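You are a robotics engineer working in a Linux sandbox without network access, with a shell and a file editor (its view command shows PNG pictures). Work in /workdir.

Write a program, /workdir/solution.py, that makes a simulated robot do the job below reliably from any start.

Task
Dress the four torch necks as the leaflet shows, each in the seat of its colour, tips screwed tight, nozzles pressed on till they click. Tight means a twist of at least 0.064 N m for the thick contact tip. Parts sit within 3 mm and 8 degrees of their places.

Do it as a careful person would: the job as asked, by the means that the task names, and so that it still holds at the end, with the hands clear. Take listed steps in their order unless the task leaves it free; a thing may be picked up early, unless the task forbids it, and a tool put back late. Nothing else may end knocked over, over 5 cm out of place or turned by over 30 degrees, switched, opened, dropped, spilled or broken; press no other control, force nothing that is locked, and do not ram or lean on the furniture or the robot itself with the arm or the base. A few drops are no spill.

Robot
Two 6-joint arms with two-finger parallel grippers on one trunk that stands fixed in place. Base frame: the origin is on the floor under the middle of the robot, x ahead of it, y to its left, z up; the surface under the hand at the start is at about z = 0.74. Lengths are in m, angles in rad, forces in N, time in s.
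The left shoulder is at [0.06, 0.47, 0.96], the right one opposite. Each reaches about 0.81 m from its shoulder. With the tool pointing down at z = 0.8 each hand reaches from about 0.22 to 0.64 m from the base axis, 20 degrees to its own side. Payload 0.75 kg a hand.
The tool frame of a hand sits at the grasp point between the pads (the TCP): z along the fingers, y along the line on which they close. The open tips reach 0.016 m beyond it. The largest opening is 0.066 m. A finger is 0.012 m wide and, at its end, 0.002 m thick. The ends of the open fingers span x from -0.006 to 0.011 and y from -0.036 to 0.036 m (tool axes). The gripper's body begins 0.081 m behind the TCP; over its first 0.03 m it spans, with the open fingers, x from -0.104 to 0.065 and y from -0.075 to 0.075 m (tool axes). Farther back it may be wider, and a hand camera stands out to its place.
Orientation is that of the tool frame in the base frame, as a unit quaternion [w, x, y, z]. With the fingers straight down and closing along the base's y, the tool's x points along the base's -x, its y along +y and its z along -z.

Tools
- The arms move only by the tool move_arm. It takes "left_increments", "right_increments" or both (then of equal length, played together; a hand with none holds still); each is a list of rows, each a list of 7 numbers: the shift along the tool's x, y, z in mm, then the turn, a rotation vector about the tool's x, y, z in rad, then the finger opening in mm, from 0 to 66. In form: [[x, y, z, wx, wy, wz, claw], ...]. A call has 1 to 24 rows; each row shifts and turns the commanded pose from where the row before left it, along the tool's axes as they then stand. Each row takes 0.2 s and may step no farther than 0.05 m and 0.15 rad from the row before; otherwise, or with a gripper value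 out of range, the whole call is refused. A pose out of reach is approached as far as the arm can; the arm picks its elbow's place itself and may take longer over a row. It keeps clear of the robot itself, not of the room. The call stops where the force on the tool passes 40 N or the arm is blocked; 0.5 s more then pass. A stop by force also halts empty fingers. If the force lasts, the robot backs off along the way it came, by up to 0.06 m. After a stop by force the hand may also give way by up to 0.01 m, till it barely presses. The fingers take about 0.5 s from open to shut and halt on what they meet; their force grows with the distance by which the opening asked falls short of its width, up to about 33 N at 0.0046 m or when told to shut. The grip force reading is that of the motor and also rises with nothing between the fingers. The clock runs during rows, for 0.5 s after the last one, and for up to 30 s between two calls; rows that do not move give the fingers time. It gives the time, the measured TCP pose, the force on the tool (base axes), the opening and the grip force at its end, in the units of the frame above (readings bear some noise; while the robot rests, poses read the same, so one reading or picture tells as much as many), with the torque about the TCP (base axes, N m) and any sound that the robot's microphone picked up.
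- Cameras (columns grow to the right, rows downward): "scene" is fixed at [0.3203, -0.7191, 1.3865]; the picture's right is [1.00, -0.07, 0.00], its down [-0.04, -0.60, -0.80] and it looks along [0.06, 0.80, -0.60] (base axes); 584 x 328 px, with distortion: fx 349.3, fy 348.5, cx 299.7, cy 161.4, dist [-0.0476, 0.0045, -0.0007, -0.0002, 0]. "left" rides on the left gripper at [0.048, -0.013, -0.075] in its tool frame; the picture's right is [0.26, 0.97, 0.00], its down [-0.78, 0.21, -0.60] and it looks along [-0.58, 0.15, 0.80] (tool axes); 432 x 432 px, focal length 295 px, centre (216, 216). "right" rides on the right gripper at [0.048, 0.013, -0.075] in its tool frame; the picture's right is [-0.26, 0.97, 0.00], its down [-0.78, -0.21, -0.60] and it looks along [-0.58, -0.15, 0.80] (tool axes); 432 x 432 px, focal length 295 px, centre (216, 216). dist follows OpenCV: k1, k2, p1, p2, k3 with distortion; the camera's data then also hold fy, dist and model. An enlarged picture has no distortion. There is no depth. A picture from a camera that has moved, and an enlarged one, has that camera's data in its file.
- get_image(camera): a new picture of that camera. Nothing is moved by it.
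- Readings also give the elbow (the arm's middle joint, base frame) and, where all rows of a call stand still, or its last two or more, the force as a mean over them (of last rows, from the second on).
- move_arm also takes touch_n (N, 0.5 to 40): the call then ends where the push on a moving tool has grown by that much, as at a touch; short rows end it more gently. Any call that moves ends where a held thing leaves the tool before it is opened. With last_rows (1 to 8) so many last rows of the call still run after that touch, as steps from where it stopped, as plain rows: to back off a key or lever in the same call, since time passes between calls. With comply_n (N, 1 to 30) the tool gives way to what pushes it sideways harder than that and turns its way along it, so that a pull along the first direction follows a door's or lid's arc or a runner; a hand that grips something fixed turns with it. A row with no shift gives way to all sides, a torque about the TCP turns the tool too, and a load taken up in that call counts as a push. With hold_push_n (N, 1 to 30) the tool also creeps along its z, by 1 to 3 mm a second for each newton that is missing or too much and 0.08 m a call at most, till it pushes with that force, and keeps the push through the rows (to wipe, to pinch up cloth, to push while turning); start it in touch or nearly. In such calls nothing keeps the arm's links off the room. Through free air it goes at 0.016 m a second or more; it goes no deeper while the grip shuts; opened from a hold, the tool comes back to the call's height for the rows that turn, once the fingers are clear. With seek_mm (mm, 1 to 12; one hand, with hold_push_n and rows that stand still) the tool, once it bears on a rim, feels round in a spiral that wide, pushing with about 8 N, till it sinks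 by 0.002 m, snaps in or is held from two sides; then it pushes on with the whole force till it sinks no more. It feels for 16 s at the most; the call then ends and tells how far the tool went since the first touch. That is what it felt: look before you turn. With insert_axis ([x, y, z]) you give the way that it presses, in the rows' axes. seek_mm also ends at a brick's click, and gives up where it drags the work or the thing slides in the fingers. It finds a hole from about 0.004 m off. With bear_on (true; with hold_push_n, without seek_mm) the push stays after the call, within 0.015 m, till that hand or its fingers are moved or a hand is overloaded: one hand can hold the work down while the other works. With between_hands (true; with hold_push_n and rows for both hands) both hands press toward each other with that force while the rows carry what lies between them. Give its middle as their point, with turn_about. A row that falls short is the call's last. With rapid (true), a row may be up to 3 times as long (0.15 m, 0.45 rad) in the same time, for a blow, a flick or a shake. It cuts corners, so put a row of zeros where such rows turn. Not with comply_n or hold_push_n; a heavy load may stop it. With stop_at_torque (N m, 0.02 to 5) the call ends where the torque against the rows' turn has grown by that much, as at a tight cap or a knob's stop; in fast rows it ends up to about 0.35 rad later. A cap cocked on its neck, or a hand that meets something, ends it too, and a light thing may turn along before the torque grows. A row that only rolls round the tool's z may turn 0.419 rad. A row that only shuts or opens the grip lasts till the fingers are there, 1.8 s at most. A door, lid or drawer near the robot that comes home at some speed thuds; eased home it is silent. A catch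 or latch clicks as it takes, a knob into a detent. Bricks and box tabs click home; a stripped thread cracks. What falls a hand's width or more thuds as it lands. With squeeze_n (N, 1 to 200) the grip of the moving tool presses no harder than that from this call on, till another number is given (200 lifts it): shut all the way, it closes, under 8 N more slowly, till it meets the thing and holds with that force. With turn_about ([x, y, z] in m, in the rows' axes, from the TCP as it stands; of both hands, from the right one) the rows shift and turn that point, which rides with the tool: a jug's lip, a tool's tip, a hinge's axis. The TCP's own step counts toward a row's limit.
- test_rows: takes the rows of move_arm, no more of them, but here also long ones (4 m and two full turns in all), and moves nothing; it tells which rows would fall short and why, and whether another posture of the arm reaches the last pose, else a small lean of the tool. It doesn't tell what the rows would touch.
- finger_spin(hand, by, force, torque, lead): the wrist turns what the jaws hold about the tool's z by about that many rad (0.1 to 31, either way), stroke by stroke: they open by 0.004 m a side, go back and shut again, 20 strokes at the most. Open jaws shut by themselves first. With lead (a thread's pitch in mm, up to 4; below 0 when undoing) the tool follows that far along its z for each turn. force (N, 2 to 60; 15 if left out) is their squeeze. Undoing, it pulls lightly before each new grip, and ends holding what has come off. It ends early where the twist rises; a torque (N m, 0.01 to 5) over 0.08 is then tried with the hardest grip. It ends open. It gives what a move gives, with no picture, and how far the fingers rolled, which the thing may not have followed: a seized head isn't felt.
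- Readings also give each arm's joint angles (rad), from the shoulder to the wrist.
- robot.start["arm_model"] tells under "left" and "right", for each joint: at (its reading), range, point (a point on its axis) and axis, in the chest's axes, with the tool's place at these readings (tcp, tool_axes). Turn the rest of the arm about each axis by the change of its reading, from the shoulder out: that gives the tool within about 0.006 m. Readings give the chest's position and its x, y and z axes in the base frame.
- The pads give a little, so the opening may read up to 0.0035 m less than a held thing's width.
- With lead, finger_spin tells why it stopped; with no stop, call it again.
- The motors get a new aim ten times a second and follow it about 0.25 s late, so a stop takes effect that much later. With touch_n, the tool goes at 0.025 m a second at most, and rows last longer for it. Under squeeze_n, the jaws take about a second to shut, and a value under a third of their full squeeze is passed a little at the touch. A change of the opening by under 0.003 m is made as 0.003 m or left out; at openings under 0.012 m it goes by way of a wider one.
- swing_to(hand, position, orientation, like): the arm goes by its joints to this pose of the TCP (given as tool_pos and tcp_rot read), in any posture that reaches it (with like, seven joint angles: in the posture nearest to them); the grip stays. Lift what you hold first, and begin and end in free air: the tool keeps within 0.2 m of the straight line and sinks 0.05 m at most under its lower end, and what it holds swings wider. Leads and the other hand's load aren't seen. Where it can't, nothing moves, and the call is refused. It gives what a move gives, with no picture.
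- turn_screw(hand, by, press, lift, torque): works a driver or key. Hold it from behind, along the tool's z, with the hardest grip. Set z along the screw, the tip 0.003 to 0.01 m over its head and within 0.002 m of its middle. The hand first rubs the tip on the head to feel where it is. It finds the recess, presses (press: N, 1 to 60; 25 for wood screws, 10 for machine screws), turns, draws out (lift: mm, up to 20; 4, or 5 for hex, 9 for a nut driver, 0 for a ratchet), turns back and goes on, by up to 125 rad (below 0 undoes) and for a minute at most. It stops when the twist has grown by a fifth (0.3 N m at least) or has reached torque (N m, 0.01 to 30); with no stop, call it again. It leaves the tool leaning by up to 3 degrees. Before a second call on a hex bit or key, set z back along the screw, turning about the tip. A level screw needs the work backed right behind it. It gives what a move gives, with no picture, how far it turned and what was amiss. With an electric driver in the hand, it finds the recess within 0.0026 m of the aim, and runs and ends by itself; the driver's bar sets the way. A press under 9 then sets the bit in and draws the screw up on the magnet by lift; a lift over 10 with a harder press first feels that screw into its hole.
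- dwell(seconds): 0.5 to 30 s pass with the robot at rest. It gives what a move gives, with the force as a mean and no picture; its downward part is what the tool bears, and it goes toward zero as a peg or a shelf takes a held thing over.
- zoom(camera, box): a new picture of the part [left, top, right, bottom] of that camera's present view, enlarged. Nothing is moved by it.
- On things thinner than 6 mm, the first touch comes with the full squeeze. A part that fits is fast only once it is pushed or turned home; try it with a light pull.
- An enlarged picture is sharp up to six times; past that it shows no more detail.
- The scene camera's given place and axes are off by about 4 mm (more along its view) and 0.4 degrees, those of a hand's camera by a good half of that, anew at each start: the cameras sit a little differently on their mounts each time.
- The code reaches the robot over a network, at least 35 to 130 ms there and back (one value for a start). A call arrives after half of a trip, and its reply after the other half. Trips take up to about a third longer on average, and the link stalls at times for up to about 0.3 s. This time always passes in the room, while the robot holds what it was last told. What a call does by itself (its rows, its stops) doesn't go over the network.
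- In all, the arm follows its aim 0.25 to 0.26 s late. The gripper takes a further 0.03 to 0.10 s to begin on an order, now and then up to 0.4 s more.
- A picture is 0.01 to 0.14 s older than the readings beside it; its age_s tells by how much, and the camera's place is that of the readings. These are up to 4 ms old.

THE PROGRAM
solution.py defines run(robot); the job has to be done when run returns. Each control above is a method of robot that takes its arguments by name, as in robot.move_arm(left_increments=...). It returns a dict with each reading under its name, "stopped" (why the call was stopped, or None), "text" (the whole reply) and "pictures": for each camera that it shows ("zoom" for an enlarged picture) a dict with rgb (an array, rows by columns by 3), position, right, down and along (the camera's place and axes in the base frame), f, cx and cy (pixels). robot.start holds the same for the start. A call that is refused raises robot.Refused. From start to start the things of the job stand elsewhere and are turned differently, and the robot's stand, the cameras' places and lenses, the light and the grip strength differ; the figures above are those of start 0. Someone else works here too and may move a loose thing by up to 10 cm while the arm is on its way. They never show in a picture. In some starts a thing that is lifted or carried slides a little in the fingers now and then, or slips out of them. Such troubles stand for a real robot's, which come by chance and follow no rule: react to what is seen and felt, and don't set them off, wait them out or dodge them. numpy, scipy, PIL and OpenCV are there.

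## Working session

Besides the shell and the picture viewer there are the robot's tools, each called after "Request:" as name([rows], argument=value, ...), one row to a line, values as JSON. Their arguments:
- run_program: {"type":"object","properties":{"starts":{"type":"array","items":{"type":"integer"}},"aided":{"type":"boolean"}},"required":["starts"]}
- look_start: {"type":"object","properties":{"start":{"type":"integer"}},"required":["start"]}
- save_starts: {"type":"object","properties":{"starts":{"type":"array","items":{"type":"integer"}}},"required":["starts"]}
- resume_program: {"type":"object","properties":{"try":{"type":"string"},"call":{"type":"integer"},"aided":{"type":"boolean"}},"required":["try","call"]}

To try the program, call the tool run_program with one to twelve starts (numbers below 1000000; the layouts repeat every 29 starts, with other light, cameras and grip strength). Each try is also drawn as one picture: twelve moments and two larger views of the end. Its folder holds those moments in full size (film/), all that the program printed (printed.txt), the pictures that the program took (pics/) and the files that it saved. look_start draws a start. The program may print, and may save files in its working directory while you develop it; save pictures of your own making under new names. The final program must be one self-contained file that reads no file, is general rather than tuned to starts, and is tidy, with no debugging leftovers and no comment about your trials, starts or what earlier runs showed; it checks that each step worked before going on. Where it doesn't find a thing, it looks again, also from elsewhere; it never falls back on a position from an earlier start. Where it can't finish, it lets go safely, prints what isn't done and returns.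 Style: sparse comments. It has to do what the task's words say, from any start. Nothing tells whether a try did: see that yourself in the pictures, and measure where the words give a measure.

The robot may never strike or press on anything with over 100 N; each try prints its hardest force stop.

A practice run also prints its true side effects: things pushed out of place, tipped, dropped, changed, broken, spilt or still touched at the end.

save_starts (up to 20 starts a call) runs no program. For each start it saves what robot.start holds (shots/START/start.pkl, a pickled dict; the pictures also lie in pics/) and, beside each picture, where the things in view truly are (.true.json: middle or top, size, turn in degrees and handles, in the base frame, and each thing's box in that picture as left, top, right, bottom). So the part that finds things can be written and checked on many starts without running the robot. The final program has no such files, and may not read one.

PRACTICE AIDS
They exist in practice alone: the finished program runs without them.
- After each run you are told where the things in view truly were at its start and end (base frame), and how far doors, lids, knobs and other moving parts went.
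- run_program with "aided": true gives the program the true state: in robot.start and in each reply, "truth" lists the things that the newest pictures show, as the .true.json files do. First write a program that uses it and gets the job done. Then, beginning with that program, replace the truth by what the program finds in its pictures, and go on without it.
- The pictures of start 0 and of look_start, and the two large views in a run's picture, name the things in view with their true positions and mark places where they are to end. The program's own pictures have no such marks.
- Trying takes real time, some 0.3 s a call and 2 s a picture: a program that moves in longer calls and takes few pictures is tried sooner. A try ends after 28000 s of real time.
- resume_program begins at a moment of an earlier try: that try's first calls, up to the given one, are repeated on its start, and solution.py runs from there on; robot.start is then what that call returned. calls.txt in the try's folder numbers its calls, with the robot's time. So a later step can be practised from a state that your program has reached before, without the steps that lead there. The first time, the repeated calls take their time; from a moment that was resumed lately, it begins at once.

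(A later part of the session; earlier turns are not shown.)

```bash
cd /workdir && wc -l src/*.py && cat mk && cat r1.py && cat src/job.py
```

```text
   246 src/arm.py
    69 src/bench.py
   152 src/dev.py
   214 src/find.py
   319 src/job.py
   161 src/kin.py
   138 src/parts.py
   334 src/plan.py
   184 src/shapes.py
   441 src/skills.py
   185 src/view.py
   127 src/world.py
  2570 total
#!/bin/bash
cd /workdir
S=""; for m in kin view shapes world arm bench parts find plan skills job; do [ -f src/$m.py ] && S="$S src/$m.py"; done
cat $S src/dev.py > lib.py
cat lib.py "$@" > solution.py; python -m py_compile solution.py

_run = run
def run(robot):
    try:
        if robot.start['clock'] > 1:
            job = resumed(robot, STATE); job.get_bearings = lambda: None
            if any(job.world.stack(s) for s in job.world.seats): job.clear_corners = lambda: None
            try: job.work()
            except Setback as e: print('giving up', e)
            job.wind_up(); job.report()
        else:
            _run(robot)
    except Exception:
        traceback.print_exc(file=sys.stdout)
    print('cpu %.0f' % time.process_time(), 'calls', len(LOG))
STATE = '/workdir/runs/033_start2/state1097.pkl'


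# Places on the table that are looked at: always, and while a part is missing.
OVERVIEW = [(-0.15, 0.27), (0.12, 0.3), (0.11, 0.02), (-0.15, 0.02), (-0.15, -0.23), (0.12, -0.23)]
CORNERS = [(-0.2, 0.36), (0, 0.35), (0.18, 0.3), (0.08, 0.14), (-0.08, 0.15), (-0.22, 0.12), (-0.22, -0.1),
           (-0.07, -0.05), (0.08, -0.08), (0.18, -0.27), (0, -0.27), (-0.2, -0.29)]


class Job(Worker):
    """Finds the bench and the parts, and dresses the necks in the leaflet's order."""

    def __init__(self, robot):
        super().__init__(robot)
        self.routes, self.goal, self.trouble, self.views = None, None, None, []
        self.middle = np.mean([arm.T[1, 3] for arm in self.arms]) - 0.04

    def rise_and_rest(self, arm):
        """The first move, before the bench is known: high over it to the arm's own side."""
        q = arm.q
        while fk(arm.hand, q)[2, 3] < 1.03:
            q[1] -= 0.03
        arm.follow([q, arm.rest])

    def take_sight(self, view, span):
        turn_to_fixtures(view, span)
        information = fit_fixtures(view, self.world.hidden, (10, 6, 4, 2, 2), [0.02] * 3 + [0.2] * 3)
        if information is not None:
            view.arm.add_sight(view, information)
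            self.views.append(view)
        return information is not None

    def find_bench(self, arm, guess):
        """Looks for the rail, first where it is guessed to be and then to either side; sets the arm's origin."""
        arm.errors, arm.sights = np.zeros_like(arm.errors), []
        for aside in (0, -0.12, 0.12, -0.24, 0.24, 0.06, -0.06):
            arm.origin, arm.claw = shifted(guess, aside * EY), 66.0
            view = self.look(arm, np.array((-0.06, 0, 0.76)), (0.34, 0.38), (0.2, 0.4, 0.6, 0.75), floor=0.88)
            if view:
                arm.grip(0.032)
                arm.fit_mount([view, arm.picture()], np.linspace(-0.006, 0.006, 5))
                view.T = arm.model(view.q) @ arm.mount
                F = inv(search_fixtures(view)[0])
                arm.origin, view.T = F @ arm.origin, F @ view.T
                if self.take_sight(view, 0.1):
                    return
        raise Setback("the rail cannot be found")

    def calibrate(self, arm):
        """Looks at the fixtures from many postures, to learn where the hand truly is for given readings."""
        done, views = [arm.q], []

        def cost(q):
            novelty = np.linalg.norm((q[:, None] - np.array(done)) * (2, 2, 1.5, 0.7, 1.2, 0.5), axis=2).min(1)
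            effort = 0.15 * np.abs(q - arm.q).max(1) + 0.5 * np.maximum(np.abs(q[:, 3]) - 1.8, 0)
            return effort - np.minimum(novelty, 1 if early else 1.8)
        while len(arm.sights) < 12 and len(done) < 20:
            early = len(arm.sights) < 4
            arm.claw = (66.0, 66.0, 36.0)[len(done) % 3]
            ranges = ((0.28, 0.33), (0.2, 0.5, 0.7)) if early else ((0.17, 0.22, 0.28), (0.2, 0.5, 0.75, 0.95))
            view = self.look(arm, np.array((-0.045, 0, 0.76)), *ranges, cost, 0.86 if early else TABLE + 0.03)
            done.append(arm.q)
            if view:
                views.append(view)
                self.take_sight(view, 0.1 if early else 0.03)
        if len(arm.sights) < 7:
            raise Setback("the fixtures cannot be made out")
        arm.fit_mount(views, (-0.002, 0, 0.002))
        arm.fit_errors()

    def sweep(self, arm, targets, distances=(0.33,)):
        """Pictures of those of these places on the table that lie on the arm's side."""
        arm.claw, other = 66.0, SHOULDER[HANDS[arm.hand == "left"]]
        X = [np.array((*xy, TABLE)) for xy in targets]
        X = [p for p in X if np.linalg.norm(p - arm.shoulder) < np.linalg.norm(p - apply(arm.origin, other)) + 0.08]
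        views = [self.look(arm, p, distances, (0.05, 0.25, 0.45, 0.65, 0.85)) for p in X]
        return [v for v in views if v]

    def get_bearings(self):
        """Finds the bench, which is first sought ahead of the hands, calibrates the arms and sees what lies about."""
        guess, self.views = pose(p=(-0.5, -self.middle, 0)), []
        for arm in self.arms:
            self.rise_and_rest(arm)
        for arm in sorted(self.arms, key=lambda arm: abs(SHOULDER[arm.hand][1] - self.middle)):
            self.find_bench(arm, guess)
            self.calibrate(arm)
            self.views += self.sweep(arm, OVERVIEW)
            guess = arm.base(arm.errors)
        self.world.leaflet = find_leaflet(self.views) or self.world.leaflet
        read_colours(self.world, self.views)
        self.survey(self.views)
        self.views = []

    def survey(self, views=()):
        """Finds the loose parts anew; while some are missing, it looks from other places too."""
        before, views = self.world.loose(), list(views)
        for targets, distances, needed in ((OVERVIEW * (not views), (0.33,), 1.1), (CORNERS, (0.24, 0.28), 0.9)):
            for arm in sorted(self.arms, key=lambda arm: arm is not self.busy):
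                views += self.sweep(arm, targets, distances)
            self.world.things = [t for t in self.world.things if t.station]
            find_parts(self.world, views, needed)
            self.search_stations()
            if not any(self.world.missing(shape) for shape in LEVELS):
                break
        self.world.phantoms = [t for t in self.world.phantoms if t.station and self.world.missing(t.shape)]
        for thing in self.world.things:
            if thing.shape is NECK and not thing.colour:
                thing.colour = min({s.colour for s in self.world.seats} - {t.colour for t in self.world.things})
        for thing in self.world.loose():
            for old in before:
                if old.shape is thing.shape and old.turn_known and np.linalg.norm(old.middle - thing.middle) < 0.004:
                    thing.T, thing.turn_known = old.T, True
        self.stale = False

    def search_stations(self):
        """Looks whether a missing part has come to rest on a station."""
        for station in self.world.seats + self.world.pockets:
            shape = (list(LEVELS) + [None])[len(self.world.stack(station))]
            if shape and self.world.missing(shape) and (station.is_seat or shape is NECK):
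                thing = fitted_on(station, shape)
                self.world.things.append(thing)
                if not self.seen_on_station(thing, looks=1):
                    self.world.things.remove(thing)

    def holder(self):
        return next((arm for arm in self.arms if arm.held), None)

    def part_on(self, station, shape):
        return next((t for t in self.world.stack(station) if t.shape is shape), None)

    def clear_corners(self):
        """Moves one of the parts that the seated necks would shut in; tells whether there was one."""
        later, kinds = copy.copy(self.world), list(LEVELS)
        for thing in self.world.loose():
            later.things = [t for t in self.world.loose() if kinds.index(t.shape) >= kinds.index(thing.shape)]
            later.things += [fitted_on(seat, shape) for seat in self.world.seats for shape in kinds]
            poses = [thing.T] if thing.turn_known else [thing.T, thing.T @ pose(rx(np.pi), thing.shape.length * EZ)]
            if max(taking_costs(later, self.arms, thing, P).min() for P in poses) < 1.3:
                continue
            now, then = (self.ways_to_move(world, thing)[0][0] for world in (self.world, later))
            if now < then + 0.3 * (thing.middle[0] > 0) - 0.1:
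                (self.relocate if thing.turn_known else self.inspect)(thing)
                return True
        return False

    def seat_of(self, neck):
        return next(s for s in self.world.seats if s.colour == neck.colour)

    def next_neck(self):
        """Takes one step toward having the necks in their seats; tells whether there was any to take."""
        arm, necks = self.holder(), [t for t in self.world.things if t.shape is NECK]
        self.routes = routes = self.routes or NeckRoutes(self.world, self.arms)
        taken = [t.station for t in necks if t.station]
        if arm:
            neck = arm.held
            self.check_hold(arm, [arm.picture()])
            if not neck.turn_known:
                raise Setback(f"the foot of the {neck} cannot be made out")
            standing = routes.costs(self.seat_of(neck), taken)[2]
            costs, flips = putting_stances(self.world, arm, routes.stations)
            costs = costs + np.tile(standing, 2) + [[99 * (s in taken)] for s in routes.stations]
            i, j = cheapest(costs + self.noise(costs.shape))
            self.put(arm, routes.stations[i], AZIMUTHS[j], flips[i, j])
            return True
        if self.world.missing(NECK):
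            self.stale = True
            raise Setback("a neck is missing")
        for neck in necks:
            if not neck.station:
                self.fetch(NECK, [np.minimum(routes.costs(self.seat_of(neck), taken)[1].mean(-1) / 5, 5)])
                return True
            if neck.station is self.seat_of(neck) and not neck.home:
                self.press_again(neck)
                return True
        left = {t.station: t for t in necks if t.station is not self.seat_of(t)}
        if not left:
            return False
        begun = [s for s, t in left.items() if t.turn_known]
        goals, seated = {s: self.seat_of(t) for s, t in left.items()}, [s for s in taken if s not in left]
        start = (begun or routes.best_order(goals, seated)[1])[0]
        neck = left[start]
        held = routes.costs(self.seat_of(neck), [s for s in taken if s is not start])[1]
        turn_ = round(np.arctan2(neck.T[1, 0], neck.T[0, 0]) / AZIMUTHS[1])
        later = held[..., (turn_ - np.arange(72)) % 36] if neck.turn_known else held.mean(-1, keepdims=True)
        costs, flips = np.stack([station_stances(self.world, arm, NECK, start, GRASPS[NECK]) for arm in self.arms], 1)
        k = cheapest(costs + later + self.noise(costs.shape))
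        T = pose(rz(AZIMUTHS[k[2]]), neck.T[:3, 3]) @ GRASPS[NECK][k[1]]
        self.take(neck, Hold(0, self.arms[k[0]], T, flips[k], 2 * NECK.radius + 0.005))
        return True

    def fetch(self, shape, wanted):
        """Takes a loose part so that it can go to a station; wanted is the cost of that [station, arm, grasp].

        If no part lies right for that, one is moved instead.
        """
        parts = self.world.loose(shape)
        for thing in parts:
            if not thing.turn_known:
                self.inspect(thing)
        if not parts:
            self.stale = True
            raise Setback(f"a {shape.name} is missing")
        costs = np.array([taking_costs(self.world, self.arms, t, t.T) for t in parts])[:, None] + wanted
        costs += self.noise(costs.shape)
        pairs = np.minimum(costs.min((2, 3)), 6)
        for i, j in sorted(zip(*linear_sum_assignment(pairs)), key=pairs.__getitem__):
            thing = parts[i]
            if pairs[i, j] < min(2.5 + self.doubt, 6):
                a, g = cheapest(costs[i, j])
                T, opening = direct_grasps(shape, thing.T)[g], 2 * shape.radius + 0.007
                cost, flip = stances(self.world, self.arms[a], T, opening, [thing])
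                k = (cost + self.noise(len(T))).argmin()
                self.take(thing, Hold(0, self.arms[a], T[k], flip[k], opening))
                thing.turn_known = shape is not NECK
                return j
            if self.relocate(thing, wanted[j]):
                return j
        raise Setback(f"no {shape.name} can be got at")

    def next_part(self, shape, below):
        """Takes one step toward having a part of this kind home on each neck; tells whether there was any to take."""
        arm = self.holder()
        seats = [s for s in self.world.seats if self.part_on(s, below) and not self.part_on(s, shape)]
        if arm:
            self.check_hold(arm, [arm.picture()])
            costs, flips = putting_stances(self.world, arm, seats)
            costs += self.noise(costs.shape) + [[0.8 * (s is not self.goal)] for s in seats]
            if costs.min() < 5 and self.doubt < 3:
                i, j = cheapest(costs)
                self.put(arm, seats[i], AZIMUTHS[j], flips[i, j])
            else:
                self.set_down(arm)
            return True
        for thing in self.world.things:
            if thing.shape is shape and thing.station and not thing.home:
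                (self.screw if shape is TIP else self.press_again)(thing)
                return True
        if seats:
            wanted = [[station_stances(self.world, a, shape, s, GRASPS[shape], AZIMUTHS[::2])[0].min(-1)
                       for a in self.arms] for s in seats]
            self.goal = seats[self.fetch(shape, np.array(wanted))]
        return bool(seats)

    def recover(self):
        """Frees the hand after a setback."""
        arm = self.busy
        if arm is None:
            return
        if arm.slipped:
            arm.held, self.stale = None, True
        if not arm.held and arm.claw < 30:
            arm.grip(arm.reading("opening") + 0.012)
        if room(self.world, arm, arm.q, held=arm.held) < 0.012:
            self.withdraw(arm)

    def persist(self, step, shape=None):
        """Repeats a step for parts of one kind till there is nothing left to it; starts afresh after each setback."""
        self.doubt = 0
        for _ in range(60):
            try:
                if self.trouble:
                    self.recover()
                if (arm := self.holder()) and arm.held.shape is not shape:
                    self.set_down(arm)
                if self.stale and not self.holder():
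                    self.survey()
                if not step():
                    return
                self.trouble, self.doubt = None, max(self.doubt - 0.5, 0)
            except FAILURES as setback:
                print("setback:", setback)
                self.trouble, self.doubt = setback, self.doubt + 1
                if self.doubt > 7:
                    break
        raise Setback(str(self.trouble or "the work does not get on"))

    def review(self):
        """Looks at all nozzles once more; tells whether one needed another push."""
        for seat in self.world.seats:
            if nozzle := self.part_on(seat, NOZZLE):
                self.confirm(nozzle)
        return self.next_part(NOZZLE, TIP)

    def work(self):
        self.persist(self.get_bearings)
        with contextlib.suppress(Setback):
            self.persist(self.clear_corners)
        self.persist(self.next_neck, NECK)
        for below, shape in zip(LEVELS, list(LEVELS)[1:]):
            self.persist(functools.partial(self.next_part, shape, below), shape)
        self.persist(self.review, NOZZLE)

    def wind_up(self):
        """Lays down what is still held and takes the hands away."""
        for _ in range(4):
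            try:
                self.recover()
                if self.holder():
                    self.set_down(self.holder())
                return self.park()
            except FAILURES as setback:
                print("setback:", setback)
                self.doubt += 1

    def report(self):
        done = [(t.shape, t.station) for t in self.world.things if t.home and t.colour in (None, t.station.colour)]
        undone = [f"the {shape.name} on {seat}" for shape in LEVELS for seat in self.world.seats
                  if (shape, seat) not in done]
        print("Not done: " + ", ".join(undone) if undone else "All four necks are dressed.")


def run(robot):
    job = Job(robot)
    try:
        job.work()
    except Setback as setback:
        print("giving up:", setback)
    finally:
        job.wind_up()
        job.report()
```

```bash
cd /workdir && cat src/skills.py
```

```text
PADS = np.array((0.003, 0, 0.012))
PITCH, OVERTURN = 0.00115, 0.0009
SEARCH = 1e-3 * np.array([(0, 0), (0, 0), (1.2, 0), (-1.2, 0), (0, 1.2), (0, -1.2)])
TWISTS = [grasp(tilt, 0.019, (0.003, 0.0085)) for tilt in (80, 70, 90, 60)]
ANY_GRASP = np.zeros((2, 1))


class Worker:
    """Moves one arm at a time, looks at things and handles them."""

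    def __init__(self, robot):
        link = Link(robot)
        self.arms = [Arm(link, hand) for hand in HANDS]
        self.world = World()
        self.busy, self.stale = None, False
        self.doubt, self.random = 0, np.random.default_rng(0)

    def noise(self, size):
        """Added to costs, so that what has just failed is tried in another way."""
        return 0.4 * self.doubt * self.random.random(size)

    def park(self):
        if self.busy:
            self.travel(self.busy, self.busy.rest)
            self.busy = None

    def travel(self, arm, goal):
        if self.busy is not arm:
            self.park()
            self.busy = arm
        for _ in range(4):
            path = route(self.world, arm, arm.q, goal)
            if path:
                arm.follow(path)
                if np.abs(arm.q - goal).max() < 0.08:
                    return
            elif path := route(self.world, arm, arm.q, arm.rest):
                arm.follow(path)
                if not route(self.world, arm, arm.q, goal):
                    break
            else:
                self.withdraw(arm)
        raise Setback("the arm does not get there")

    def withdraw(self, arm):
        """Draws the hand back or up, whichever way has more room."""
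        T, ways = arm.T, [(0, 1)] if arm.held else [(1, 0), (1, 0.5), (1, 2), (0, 1)]
        moves = [0.045 * unit(up * EZ - back * T[:3, 2]) for back, up in ways]
        paths = [arm.reach(shifted(T, np.outer((0.3, 0.6, 1), d)), np.sign(arm.q[4])) for d in moves]
        spaces = [min(room(self.world, arm, q).min(), 0.002) if ease(q).min() > 0 else -1 for q in paths]
        if max(spaces) > -1:
            arm.glide(shifted(T, moves[np.argmax(spaces)]))
        else:
            arm.follow([arm.q - 0.08 * np.eye(6)[1]])

    def turn_to(self, arm, target, distances, slants, cost=None, floor=TABLE + 0.03):
        """Takes the camera to a free viewpoint, the steepest unless a cost is given; tells whether there was one."""
        q, slant = viewpoints(arm, target, distances, slants)
        if not len(q):
            return False
        costs = cost(q) if cost else slant + 0.1 * np.abs(q - arm.q).max(1) + 0.2 * (q[:, 4] * arm.q[4] < 0)
        q = q[np.argsort(costs + self.noise(len(q)))[:600]]
        for batch in np.array_split(q, len(q) // 40 + 1):
            ok = room(self.world, arm, batch, 0.066, floor=floor) > 0.015
            if ok.any():
                self.travel(arm, batch[ok.argmax()])
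                return True
        return False

    def look(self, arm, *args, **options):
        return arm.picture() if self.turn_to(arm, *args, **options) else None

    def face(self, thing, distances, slants, tried=()):
        """Takes a camera to where nothing hides the part, on another side than the views tried; gives its arm."""
        X, arm = thing.middle, self.nearer_arm(thing.middle)
        arm.claw = 66.0

        def cost(q):
            eyes = (arm.model(q) @ arm.mount)[:, :3, 3]
            rays = unit(eyes - X)
            blocked = self.world.gaps(np.linspace(X + 0.03 * rays, eyes, 12), [thing], 0).min(0) < 0.012
            known = sum(rays @ unit(v.T[:3, 3] - X) > 0.85 for v in tried)
            oblique = np.abs(rays @ thing.T[:3, 2]) + (1 - rays[:, 2]) * (not thing.upright)
            return oblique + 2 * blocked + known + 0.1 * np.abs(q - arm.q).max(1)
        if not self.turn_to(arm, X, distances, slants, cost):
            raise Setback(f"the {thing} cannot be looked at")
        return arm

    def nearer_arm(self, X):
        return min(self.arms, key=lambda arm: np.linalg.norm(arm.shoulder - X))

    def lose(self, thing):
        self.world.things.remove(thing)
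        self.world.ghosts.append(thing)
        self.world.phantoms.append(thing)
        self.stale = True
        raise Setback(f"the {thing} is not where it was seen")

    def refit(self, thing, views):
        """Places a part anew by close pictures; for a contact tip this also tells which way it points."""
        shape, sights = thing.shape, [sight(self.world, v, [thing]) for v in views]
        if thing.station:
            reaches = (6, 4, 2, 1, 0.5) if shape is NECK else (2, 1, 0.5)
            T, share, _ = fit_shifted(shape, thing.T, sights, [0.003, 0.003, 0.002], reaches)
        else:
            starts = [thing.T]
            if not thing.upright and not thing.turn_known:
                starts.append(thing.T @ pose(rx(np.pi), shape.length * EZ))
            T, share, _ = max((fit_on_table(shape, P, sights) for P in starts), key=support)
        if share < 0.33:
            self.lose(thing)
        thing.T = T

    def inspect(self, thing):
        """Looks at a lying part from near by."""
        arm = self.face(thing, (0.2, 0.26), (0.1, 0.35, 0.6, 0.85))
        self.refit(thing, [arm.close_up(thing.middle, thing.shape.length + 0.03)])
        thing.turn_known = True

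    def reach_for(self, thing, hold):
        """Brings the open fingers round a part, after a last look at it; gives their pose."""
        arm, G, seen = hold.arm, inv(thing.T) @ hold.T, thing.T
        openings = hold.opening + np.array((0, 0.004, 0.008, 0.02))
        arm.claw = 1e3 * min(widest(self.world, arm, [backed(hold.T, 0.04)], hold.flip, openings, [thing]), 0.066)
        self.travel(arm, arm.reach(backed(hold.T, 0.04), hold.flip))
        self.refit(thing, [arm.picture()])
        T = thing.T @ G
        if np.abs(apply(thing.T, thing.shape.shell) - apply(seen, thing.shape.shell)).max() > 0.005 \
                and stances(self.world, arm, T, hold.opening, [thing])[0] == np.inf:
            raise Setback(f"the {thing} has moved")
        if hold.opening > 2 * thing.shape.radius:
            arm.grip(widest(self.world, arm, [T, backed(T, 0.02)], hold.flip, openings[:3], [thing]))
        else:
            arm.grip(hold.opening)
        for back, within in ((0.014, 0.001), (0, 0.0012)):
            arm.glide(backed(T, back))
            arm.home_in(PADS, apply(backed(T, back), PADS), within, tries=3)
        if np.linalg.norm((apply(arm.T, PADS) - apply(T, PADS)) / (0.004, 0.004, 0.006)) > 1:
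            raise Setback(f"the hand does not get to the {thing}")
        return T

    def take(self, thing, hold):
        """Grips a part and lifts it."""
        arm, T = hold.arm, self.reach_for(thing, hold)
        arm.width, width = arm.clamp(), hold.width or GRIPPED[thing.shape]
        if not 0.75 * width < arm.width < width + (0.0008 if hold.skew else 0.0025):
            self.lose(thing)
        place, station = thing.T, thing.station
        squared = pose(rz(hold.skew), T[:3, 3]) @ shifted(place, -T[:3, 3])
        self.world.things.remove(thing)
        thing.T, thing.station, thing.home, arm.held = inv(T) @ squared, None, False, thing
        try:
            if station and station.is_seat:
                self.draw_out(arm, FOOT)
            arm.glide(shifted(T, 0.04 * EZ))
        except Setback:
            self.let_go(arm, place, station)
            raise

    def draw_out(self, arm, depth):
        """Pulls a neck from a seat by force rather than by way, for any push to the side wedges it."""
        T = arm.T
        for force in (6, 9, 12, 15, 18, 21, 24):
            arm.glide(shifted(T, (arm.T[2, 3] - T[2, 3] + 0.002) * EZ), force=force * EZ)
            if arm.T[2, 3] - T[2, 3] > depth:
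                return
        raise Setback(f"the {arm.held} sticks in the seat")

    def check_hold(self, arm, views):
        thing = arm.held
        T, share, _ = fit_in_hand(thing.shape, thing.T, views, (5, 2.5, 1, 0.5))
        if share > 0.35:
            thing.T = T
        if thing.shape is NECK:
            close = arm.close_up(apply(arm.T @ thing.T, 0.012 * EZ), 0.05)
            T = find_foot(thing.T, close)
            T, share, _ = fit_in_hand(NECK, T, [views[0], close], (1.5, 0.8, 0.5, 0.4), 0.001, foot_edges)
            if share > 0.35:
                thing.T, thing.turn_known = T, True

    def let_go(self, arm, T, station=None):
        """Opens the hand where it is and draws it back; the part is then taken to be at T."""
        thing, arm.held = arm.held, None
        thing.T, thing.station = T, station
        self.world.things.append(thing)
        openings, skip = arm.width + np.array((0.007, 0.011, 0.015)), self.world.stack(station) if station else [thing]
        arm.grip(widest(self.world, arm, [arm.T], np.sign(arm.q[4]), openings, skip))
        self.withdraw(arm)

    def find_spot(self, arm, upright, wanted):
        """A resting pose from which the held part is easily taken again, and the tool's pose and flip to let go."""
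        thing, opening = arm.held, arm.width + 0.009
        users = [a for a, costs in zip(self.arms, wanted) if costs.min() < 2]
        spots, best = free_spots(self.world, thing.shape, upright, users + [arm])[:120], (np.inf,)
        for lean in (np.pi, 0.9, 0.5):
            G = release(thing, upright, opening, lean)
            for n, P in enumerate(spots):
                cost, flip = stances(self.world, arm, shifted(P, 0.001 * EZ) @ G, opening, [])
                for k in np.argsort(cost)[:1 if upright else len(P):2]:
                    if cost[k] < min(best[0], 3):
                        later = np.sort((taking_costs(self.world, self.arms, thing, P[k]) + wanted).min(1))
                        option = cost[k] + min(later[0], 9) + 0.2 * min(later[1], 3), P[k], P[k] @ G, flip[k]
                        best = min(best, option, key=lambda b: b[0])
                if best[0] < 0.5 + 0.03 * n:
                    break
            if best[0] < np.inf:
                return best[1:]
        raise Setback(f"there is no free spot for the {thing}")

    def set_down(self, arm, wanted=ANY_GRASP):
        """Lays the held part on the table; wanted adds a cost for each [arm, grasp] by which it may be taken again."""
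        thing = arm.held
        self.check_hold(arm, [arm.picture()])
        upright = abs((arm.T @ thing.T)[2, 2]) > 0.8 and thing.shape in (RING, DIFFUSER)
        place, T, flip = self.find_spot(arm, upright, wanted)
        point = thing.middle
        self.travel(arm, arm.reach(shifted(T, 0.04 * EZ), flip))
        arm.glide(shifted(T, 0.008 * EZ))
        arm.sink(point, apply(T, point), 0.001)
        self.let_go(arm, place)
        if upright:
            self.refit(thing, [arm.picture()])
        else:
            self.inspect(thing)

    def push(self, thing, hold, end):
        """Shoves a part out of its corner with the shut fingertips."""
        arm, T = hold.arm, self.reach_for(thing, hold)
        end, self.stale = shifted(end, T[:3, 3] - hold.T[:3, 3]), True
        arm.glide(end, 0.003)
        arm.glide(shifted(end, 0.04 * EZ))

    def ways_to_move(self, world, thing):
        """Holds and pushes for a part that lies awkwardly; the margins shrink till there is a fair one."""
        ways = []
        for daring in (0, 0.5, 1):
            with world.dare(daring):
                found = [(best_hold(world, self.arms, thing, self.noise), None)]
                if found[0][0].cost > 3.5 - self.doubt / 2:
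                    found.append(best_push(world, self.arms, thing, self.noise))
            ways += [(hold.cost + 2 * daring, daring, hold, end) for hold, end in found]
            if min(way[0] for way in ways) < 5:
                break
        return sorted(ways, key=lambda way: way[0])

    def relocate(self, thing, wanted=ANY_GRASP):
        """Moves a part that lies awkwardly to a better spot, or a step toward it; tells whether there was a way."""
        cost, daring, hold, end = self.ways_to_move(self.world, thing)[0]
        if cost == np.inf:
            return False
        with self.world.dare(daring):
            self.take(thing, hold) if end is None else self.push(thing, hold, end)
        if hold.arm.held:
            self.set_down(hold.arm, wanted)
        return True

    def locate(self, station, views, but=None):
        """The pose of a station as these views show it."""
        stack = [t for t in self.world.stack(station) if t is not but]
        if not stack and not station.is_seat:
            return station.T
        sights = [sight(self.world, v, stack) for v in views]
        T, share, _ = fit_shifted(Stack(stack) if stack else Socket, station.T, sights, [0.001, 0.001, 0.0006])
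        return T if share > 0.4 else station.T

    def put(self, arm, station, azimuth, flip):
        """Fits the held part to a station, lets go and checks that it is there."""
        thing, base = arm.held, station.T
        clear, mouth, rest = LEVELS[thing.shape]

        def at(height):
            return base @ pose(rz(azimuth), height * EZ) @ inv(thing.T)

        def look():
            """Places the part in the hand and the station anew; gives how deep the one is in the other."""
            nonlocal azimuth, base
            views, before = [arm.picture(), arm.close_up(apply(base, clear * EZ), 0.06)], thing.T
            self.check_hold(arm, views)
            azimuth += np.pi * (before[:3, 0] @ thing.T[:3, 0] < 0)
            base = self.locate(station, views)
            return base[2, 3] + mouth - (arm.T @ thing.T)[2, 3]
        self.travel(arm, arm.reach(at(clear + 0.015), flip))
        for miss in SEARCH:
            arm.glide(at(clear + 0.007))
            look()
            arm.glide(at(mouth + 0.005))
            if self.enter(arm, apply(base, (*miss, mouth))) or thing.shape is TIP and look() > 0.0012:
                return self.push_home(arm, base[2, 3] + rest, station)
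        arm.glide(at(clear + 0.015))
        raise Setback(f"the {thing} does not go onto {station}")

    def enter(self, arm, mouth):
        """Lowers the held part; tells whether it has gone in far enough to be let go."""
        shape, point = arm.held.shape, arm.held.T[:3, 3]

        def depth():
            return mouth[2] - apply(arm.T, point)[2]
        if shape is TIP:
            # The thread may take the tip with a jolt, or out of the fingers.
            with contextlib.suppress(Setback):
                arm.sink(point, mouth, 0.004)
            return arm.slipped or depth() > 0.002
        arm.sink(point, mouth, 0.005)
        if 0.0025 < depth() < 0.009:
            arm.glide(shifted(arm.T, (depth() - 0.012) * EZ), 0.004, force=-2 * EZ, point=point)
        if shape is not NECK or depth() > 0.008:
            return depth() > 0.008
        arm.seek()
        if 0.0035 < depth() < 0.006:
            self.draw_out(arm, depth())
        return depth() > 0.006

    def push_home(self, arm, height, station):
        """Presses the held part down till its lower end is at this height, or a nozzle till it clicks, and lets go."""
        thing, clicks, point = arm.held, arm.clicks, arm.held.T[:3, 3]
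        T = shifted(arm.T, (height - apply(arm.T, point)[2]) * EZ)
        if thing.shape is not TIP:
            for force in (0, 8, 14, 20, 26) if thing.shape is NOZZLE else (0, 3, 7):
                arm.glide(T, 0.008, force=-force * EZ, point=point)
                if arm.clicks > clicks if thing.shape is NOZZLE else apply(arm.T, point)[2] < height + 0.002:
                    break
            if force > 3:
                arm.glide(arm.T, force=0 * EZ)
        thing.clicked = thing.clicked or arm.clicks > clicks
        X = (T @ thing.T)[:3, 0]
        self.let_go(arm, pose(rz(np.arctan2(X[1], X[0])), station.T[:3, 3] + LEVELS[thing.shape][2] * EZ), station)
        self.confirm(thing, self.pictures(arm, thing))

    def pictures(self, arm, thing):
        """A wide and a close picture of a part on a station."""
        length = min(thing.shape.length, 0.06)
        return [arm.picture(), arm.close_up(apply(thing.T, (length / 2 - 0.005) * EZ), length + 0.04)]

    def measure(self, thing, views):
        """Finds how high a part sits on what is below it; gives its pose, or None if these views do not show it."""
        station, shape = thing.station, thing.shape
        clear, _, rest = LEVELS[shape]
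        base, sights = self.locate(station, views, thing), [sight(self.world, v, [thing]) for v in views]
        across = unit(np.cross(thing.middle - views[0].T[:3, 3], EZ))
        axes, lean = np.array([across, np.cross(EZ, across), EZ]), 0.015 if shape in (NECK, NOZZLE) else 1e-6
        spread = [0.001, 1e-6] if station.is_seat else [0.003, 0.003]
        reaches = (3, 1.5, 0.8, 0.5) if station.is_seat else (6, 4, 2, 1, 0.5)

        def fit(height):
            def place(x):
                return pose(rx(x[3]) @ ry(x[4]) @ thing.T[:3, :3], base[:3, 3] + height * EZ + x[:3] @ axes)
            return fit_shape(shape, sights, place, spread + [0.003, lean, lean], reaches)
        heights = np.arange(rest, rest + 0.011 if shape is TIP else clear, 0.004)
        T, share, count = max(map(fit, heights), key=support)
        if share < 0.47 or share * count < 60:
            return None
        thing.proud = T[2, 3] - base[2, 3] - rest
        thing.T = pose(thing.T[:3, :3], apply(station.T, (rest + thing.proud) * EZ))
        thing.home = shape is not TIP and thing.proud < (0.001 if shape is NOZZLE and not thing.clicked else 0.002)
        return T

    def seen_on_station(self, thing, views=(), looks=2):
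        """Measures a part by these views, and failing that from other sides; tells whether it was there."""
        tried = []
        while not views or self.measure(thing, views) is None:
            tried += views[:1]
            if not looks:
                return False
            views, looks = self.pictures(self.face(thing, (0.15, 0.2, 0.26), (0.7, 0.9, 1.1), tried), thing), looks - 1
        return True

    def confirm(self, thing, views=()):
        if not self.seen_on_station(thing, views):
            self.lose(thing)

    def press_again(self, thing):
        """Takes a part that sits too high anew and pushes it down."""
        T = thing.T @ pose(rz(AZIMUTHS)) @ np.array(GRASPS[thing.shape])[:, None]
        station, opening = thing.station, 2 * thing.shape.radius + 0.009
        costs, flips = np.stack([stances(self.world, a, T, opening, [thing], (-thing.proud,)) for a in self.arms], 1)
        k = cheapest(costs + self.noise(costs.shape))
        arm = self.arms[k[0]]
        T = self.reach_for(thing, Hold(0, arm, T[k[1:]], flips[k], opening))
        arm.width = arm.clamp()
        self.world.things.remove(thing)
        thing.T, arm.held = inv(T) @ thing.T, thing
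        self.push_home(arm, (T @ thing.T)[2, 3] - thing.proud, station)

    def screw(self, tip):
        """Turns a contact tip down stroke by stroke; once it sits, on with the hardest grip till the fingers slip."""
        station = tip.station
        arcs = [(*best_arc(self.world, arm, station, G), arm, G) for arm in self.arms for G in TWISTS]
        _, azimuths, flip, arm, G = max(arcs, key=lambda arc: round(arc[0], 0) - 8 * self.noise(1)[0])
        if azimuths is None:
            raise Setback(f"there is no room to turn the tip on {station}")
        first, last = azimuths[[0, -1]]
        point, place = apply(inv(G), 0.019 * EZ), tip.T[:3, 3]

        def at(azimuth):
            return pose(rz(azimuth), place) @ G

        def sweep(end, **options):
            start = (first + last) / 2 + wrap(np.arctan2(arm.T[1, 2], arm.T[0, 2]) - (first + last) / 2)
            way = np.linspace(start, end, int(abs(end - start) / 0.12) + 2)[1:]
            arm.follow(arm.reach(at(way), flip), point=point, **options)

        def stroke(hard):
            if np.linalg.norm(offset(arm.T, at(first))[:3]) > 0.01:
                arm.glide(at(first))
            arm.home_in(point, place + 0.019 * EZ, 0.0015, tries=4)
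            if not 0.008 < (arm.clamp() if hard else arm.grip(0, 12)) < 0.0125:
                raise Setback("the fingers have missed the tip")
            sweep(last, force=-2 * EZ)
            arm.grip(0.026)
            sweep(first)

        arm.claw, advance = 26.0, PITCH * (first - last) / (2 * np.pi)
        self.travel(arm, arm.reach(backed(at(first), 0.04), flip))
        left, allowed, hard = tip.proud, 0.0009, False
        for _ in range(10):
            T = self.measure(tip, self.pictures(arm, tip))
            if T is None:
                self.withdraw(arm)
                self.confirm(tip)
                raise Setback(f"the tip on {station} is hard to see")
            if left < -OVERTURN:
                if tip.proud < allowed:
                    tip.home = True
                    return self.withdraw(arm)
                allowed += 0.0003
            hard = hard or tip.proud > left + 0.001
            place, left = T[:3, 3], max(left, tip.proud)
            for _ in range(int(0.0019 / advance) + 1):
                stroke(hard or left < 0.0005 + advance)
                place, left = place - np.clip(left, 0, advance) * EZ, left - advance
                if left < -OVERTURN:
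                    break
        raise Setback(f"the tip on {station} does not go home")


def cheapest(costs):
    if not np.min(costs) < 50:
        raise Setback("no arm can get at it")
    return np.unravel_index(np.argmin(costs), np.shape(costs))
```

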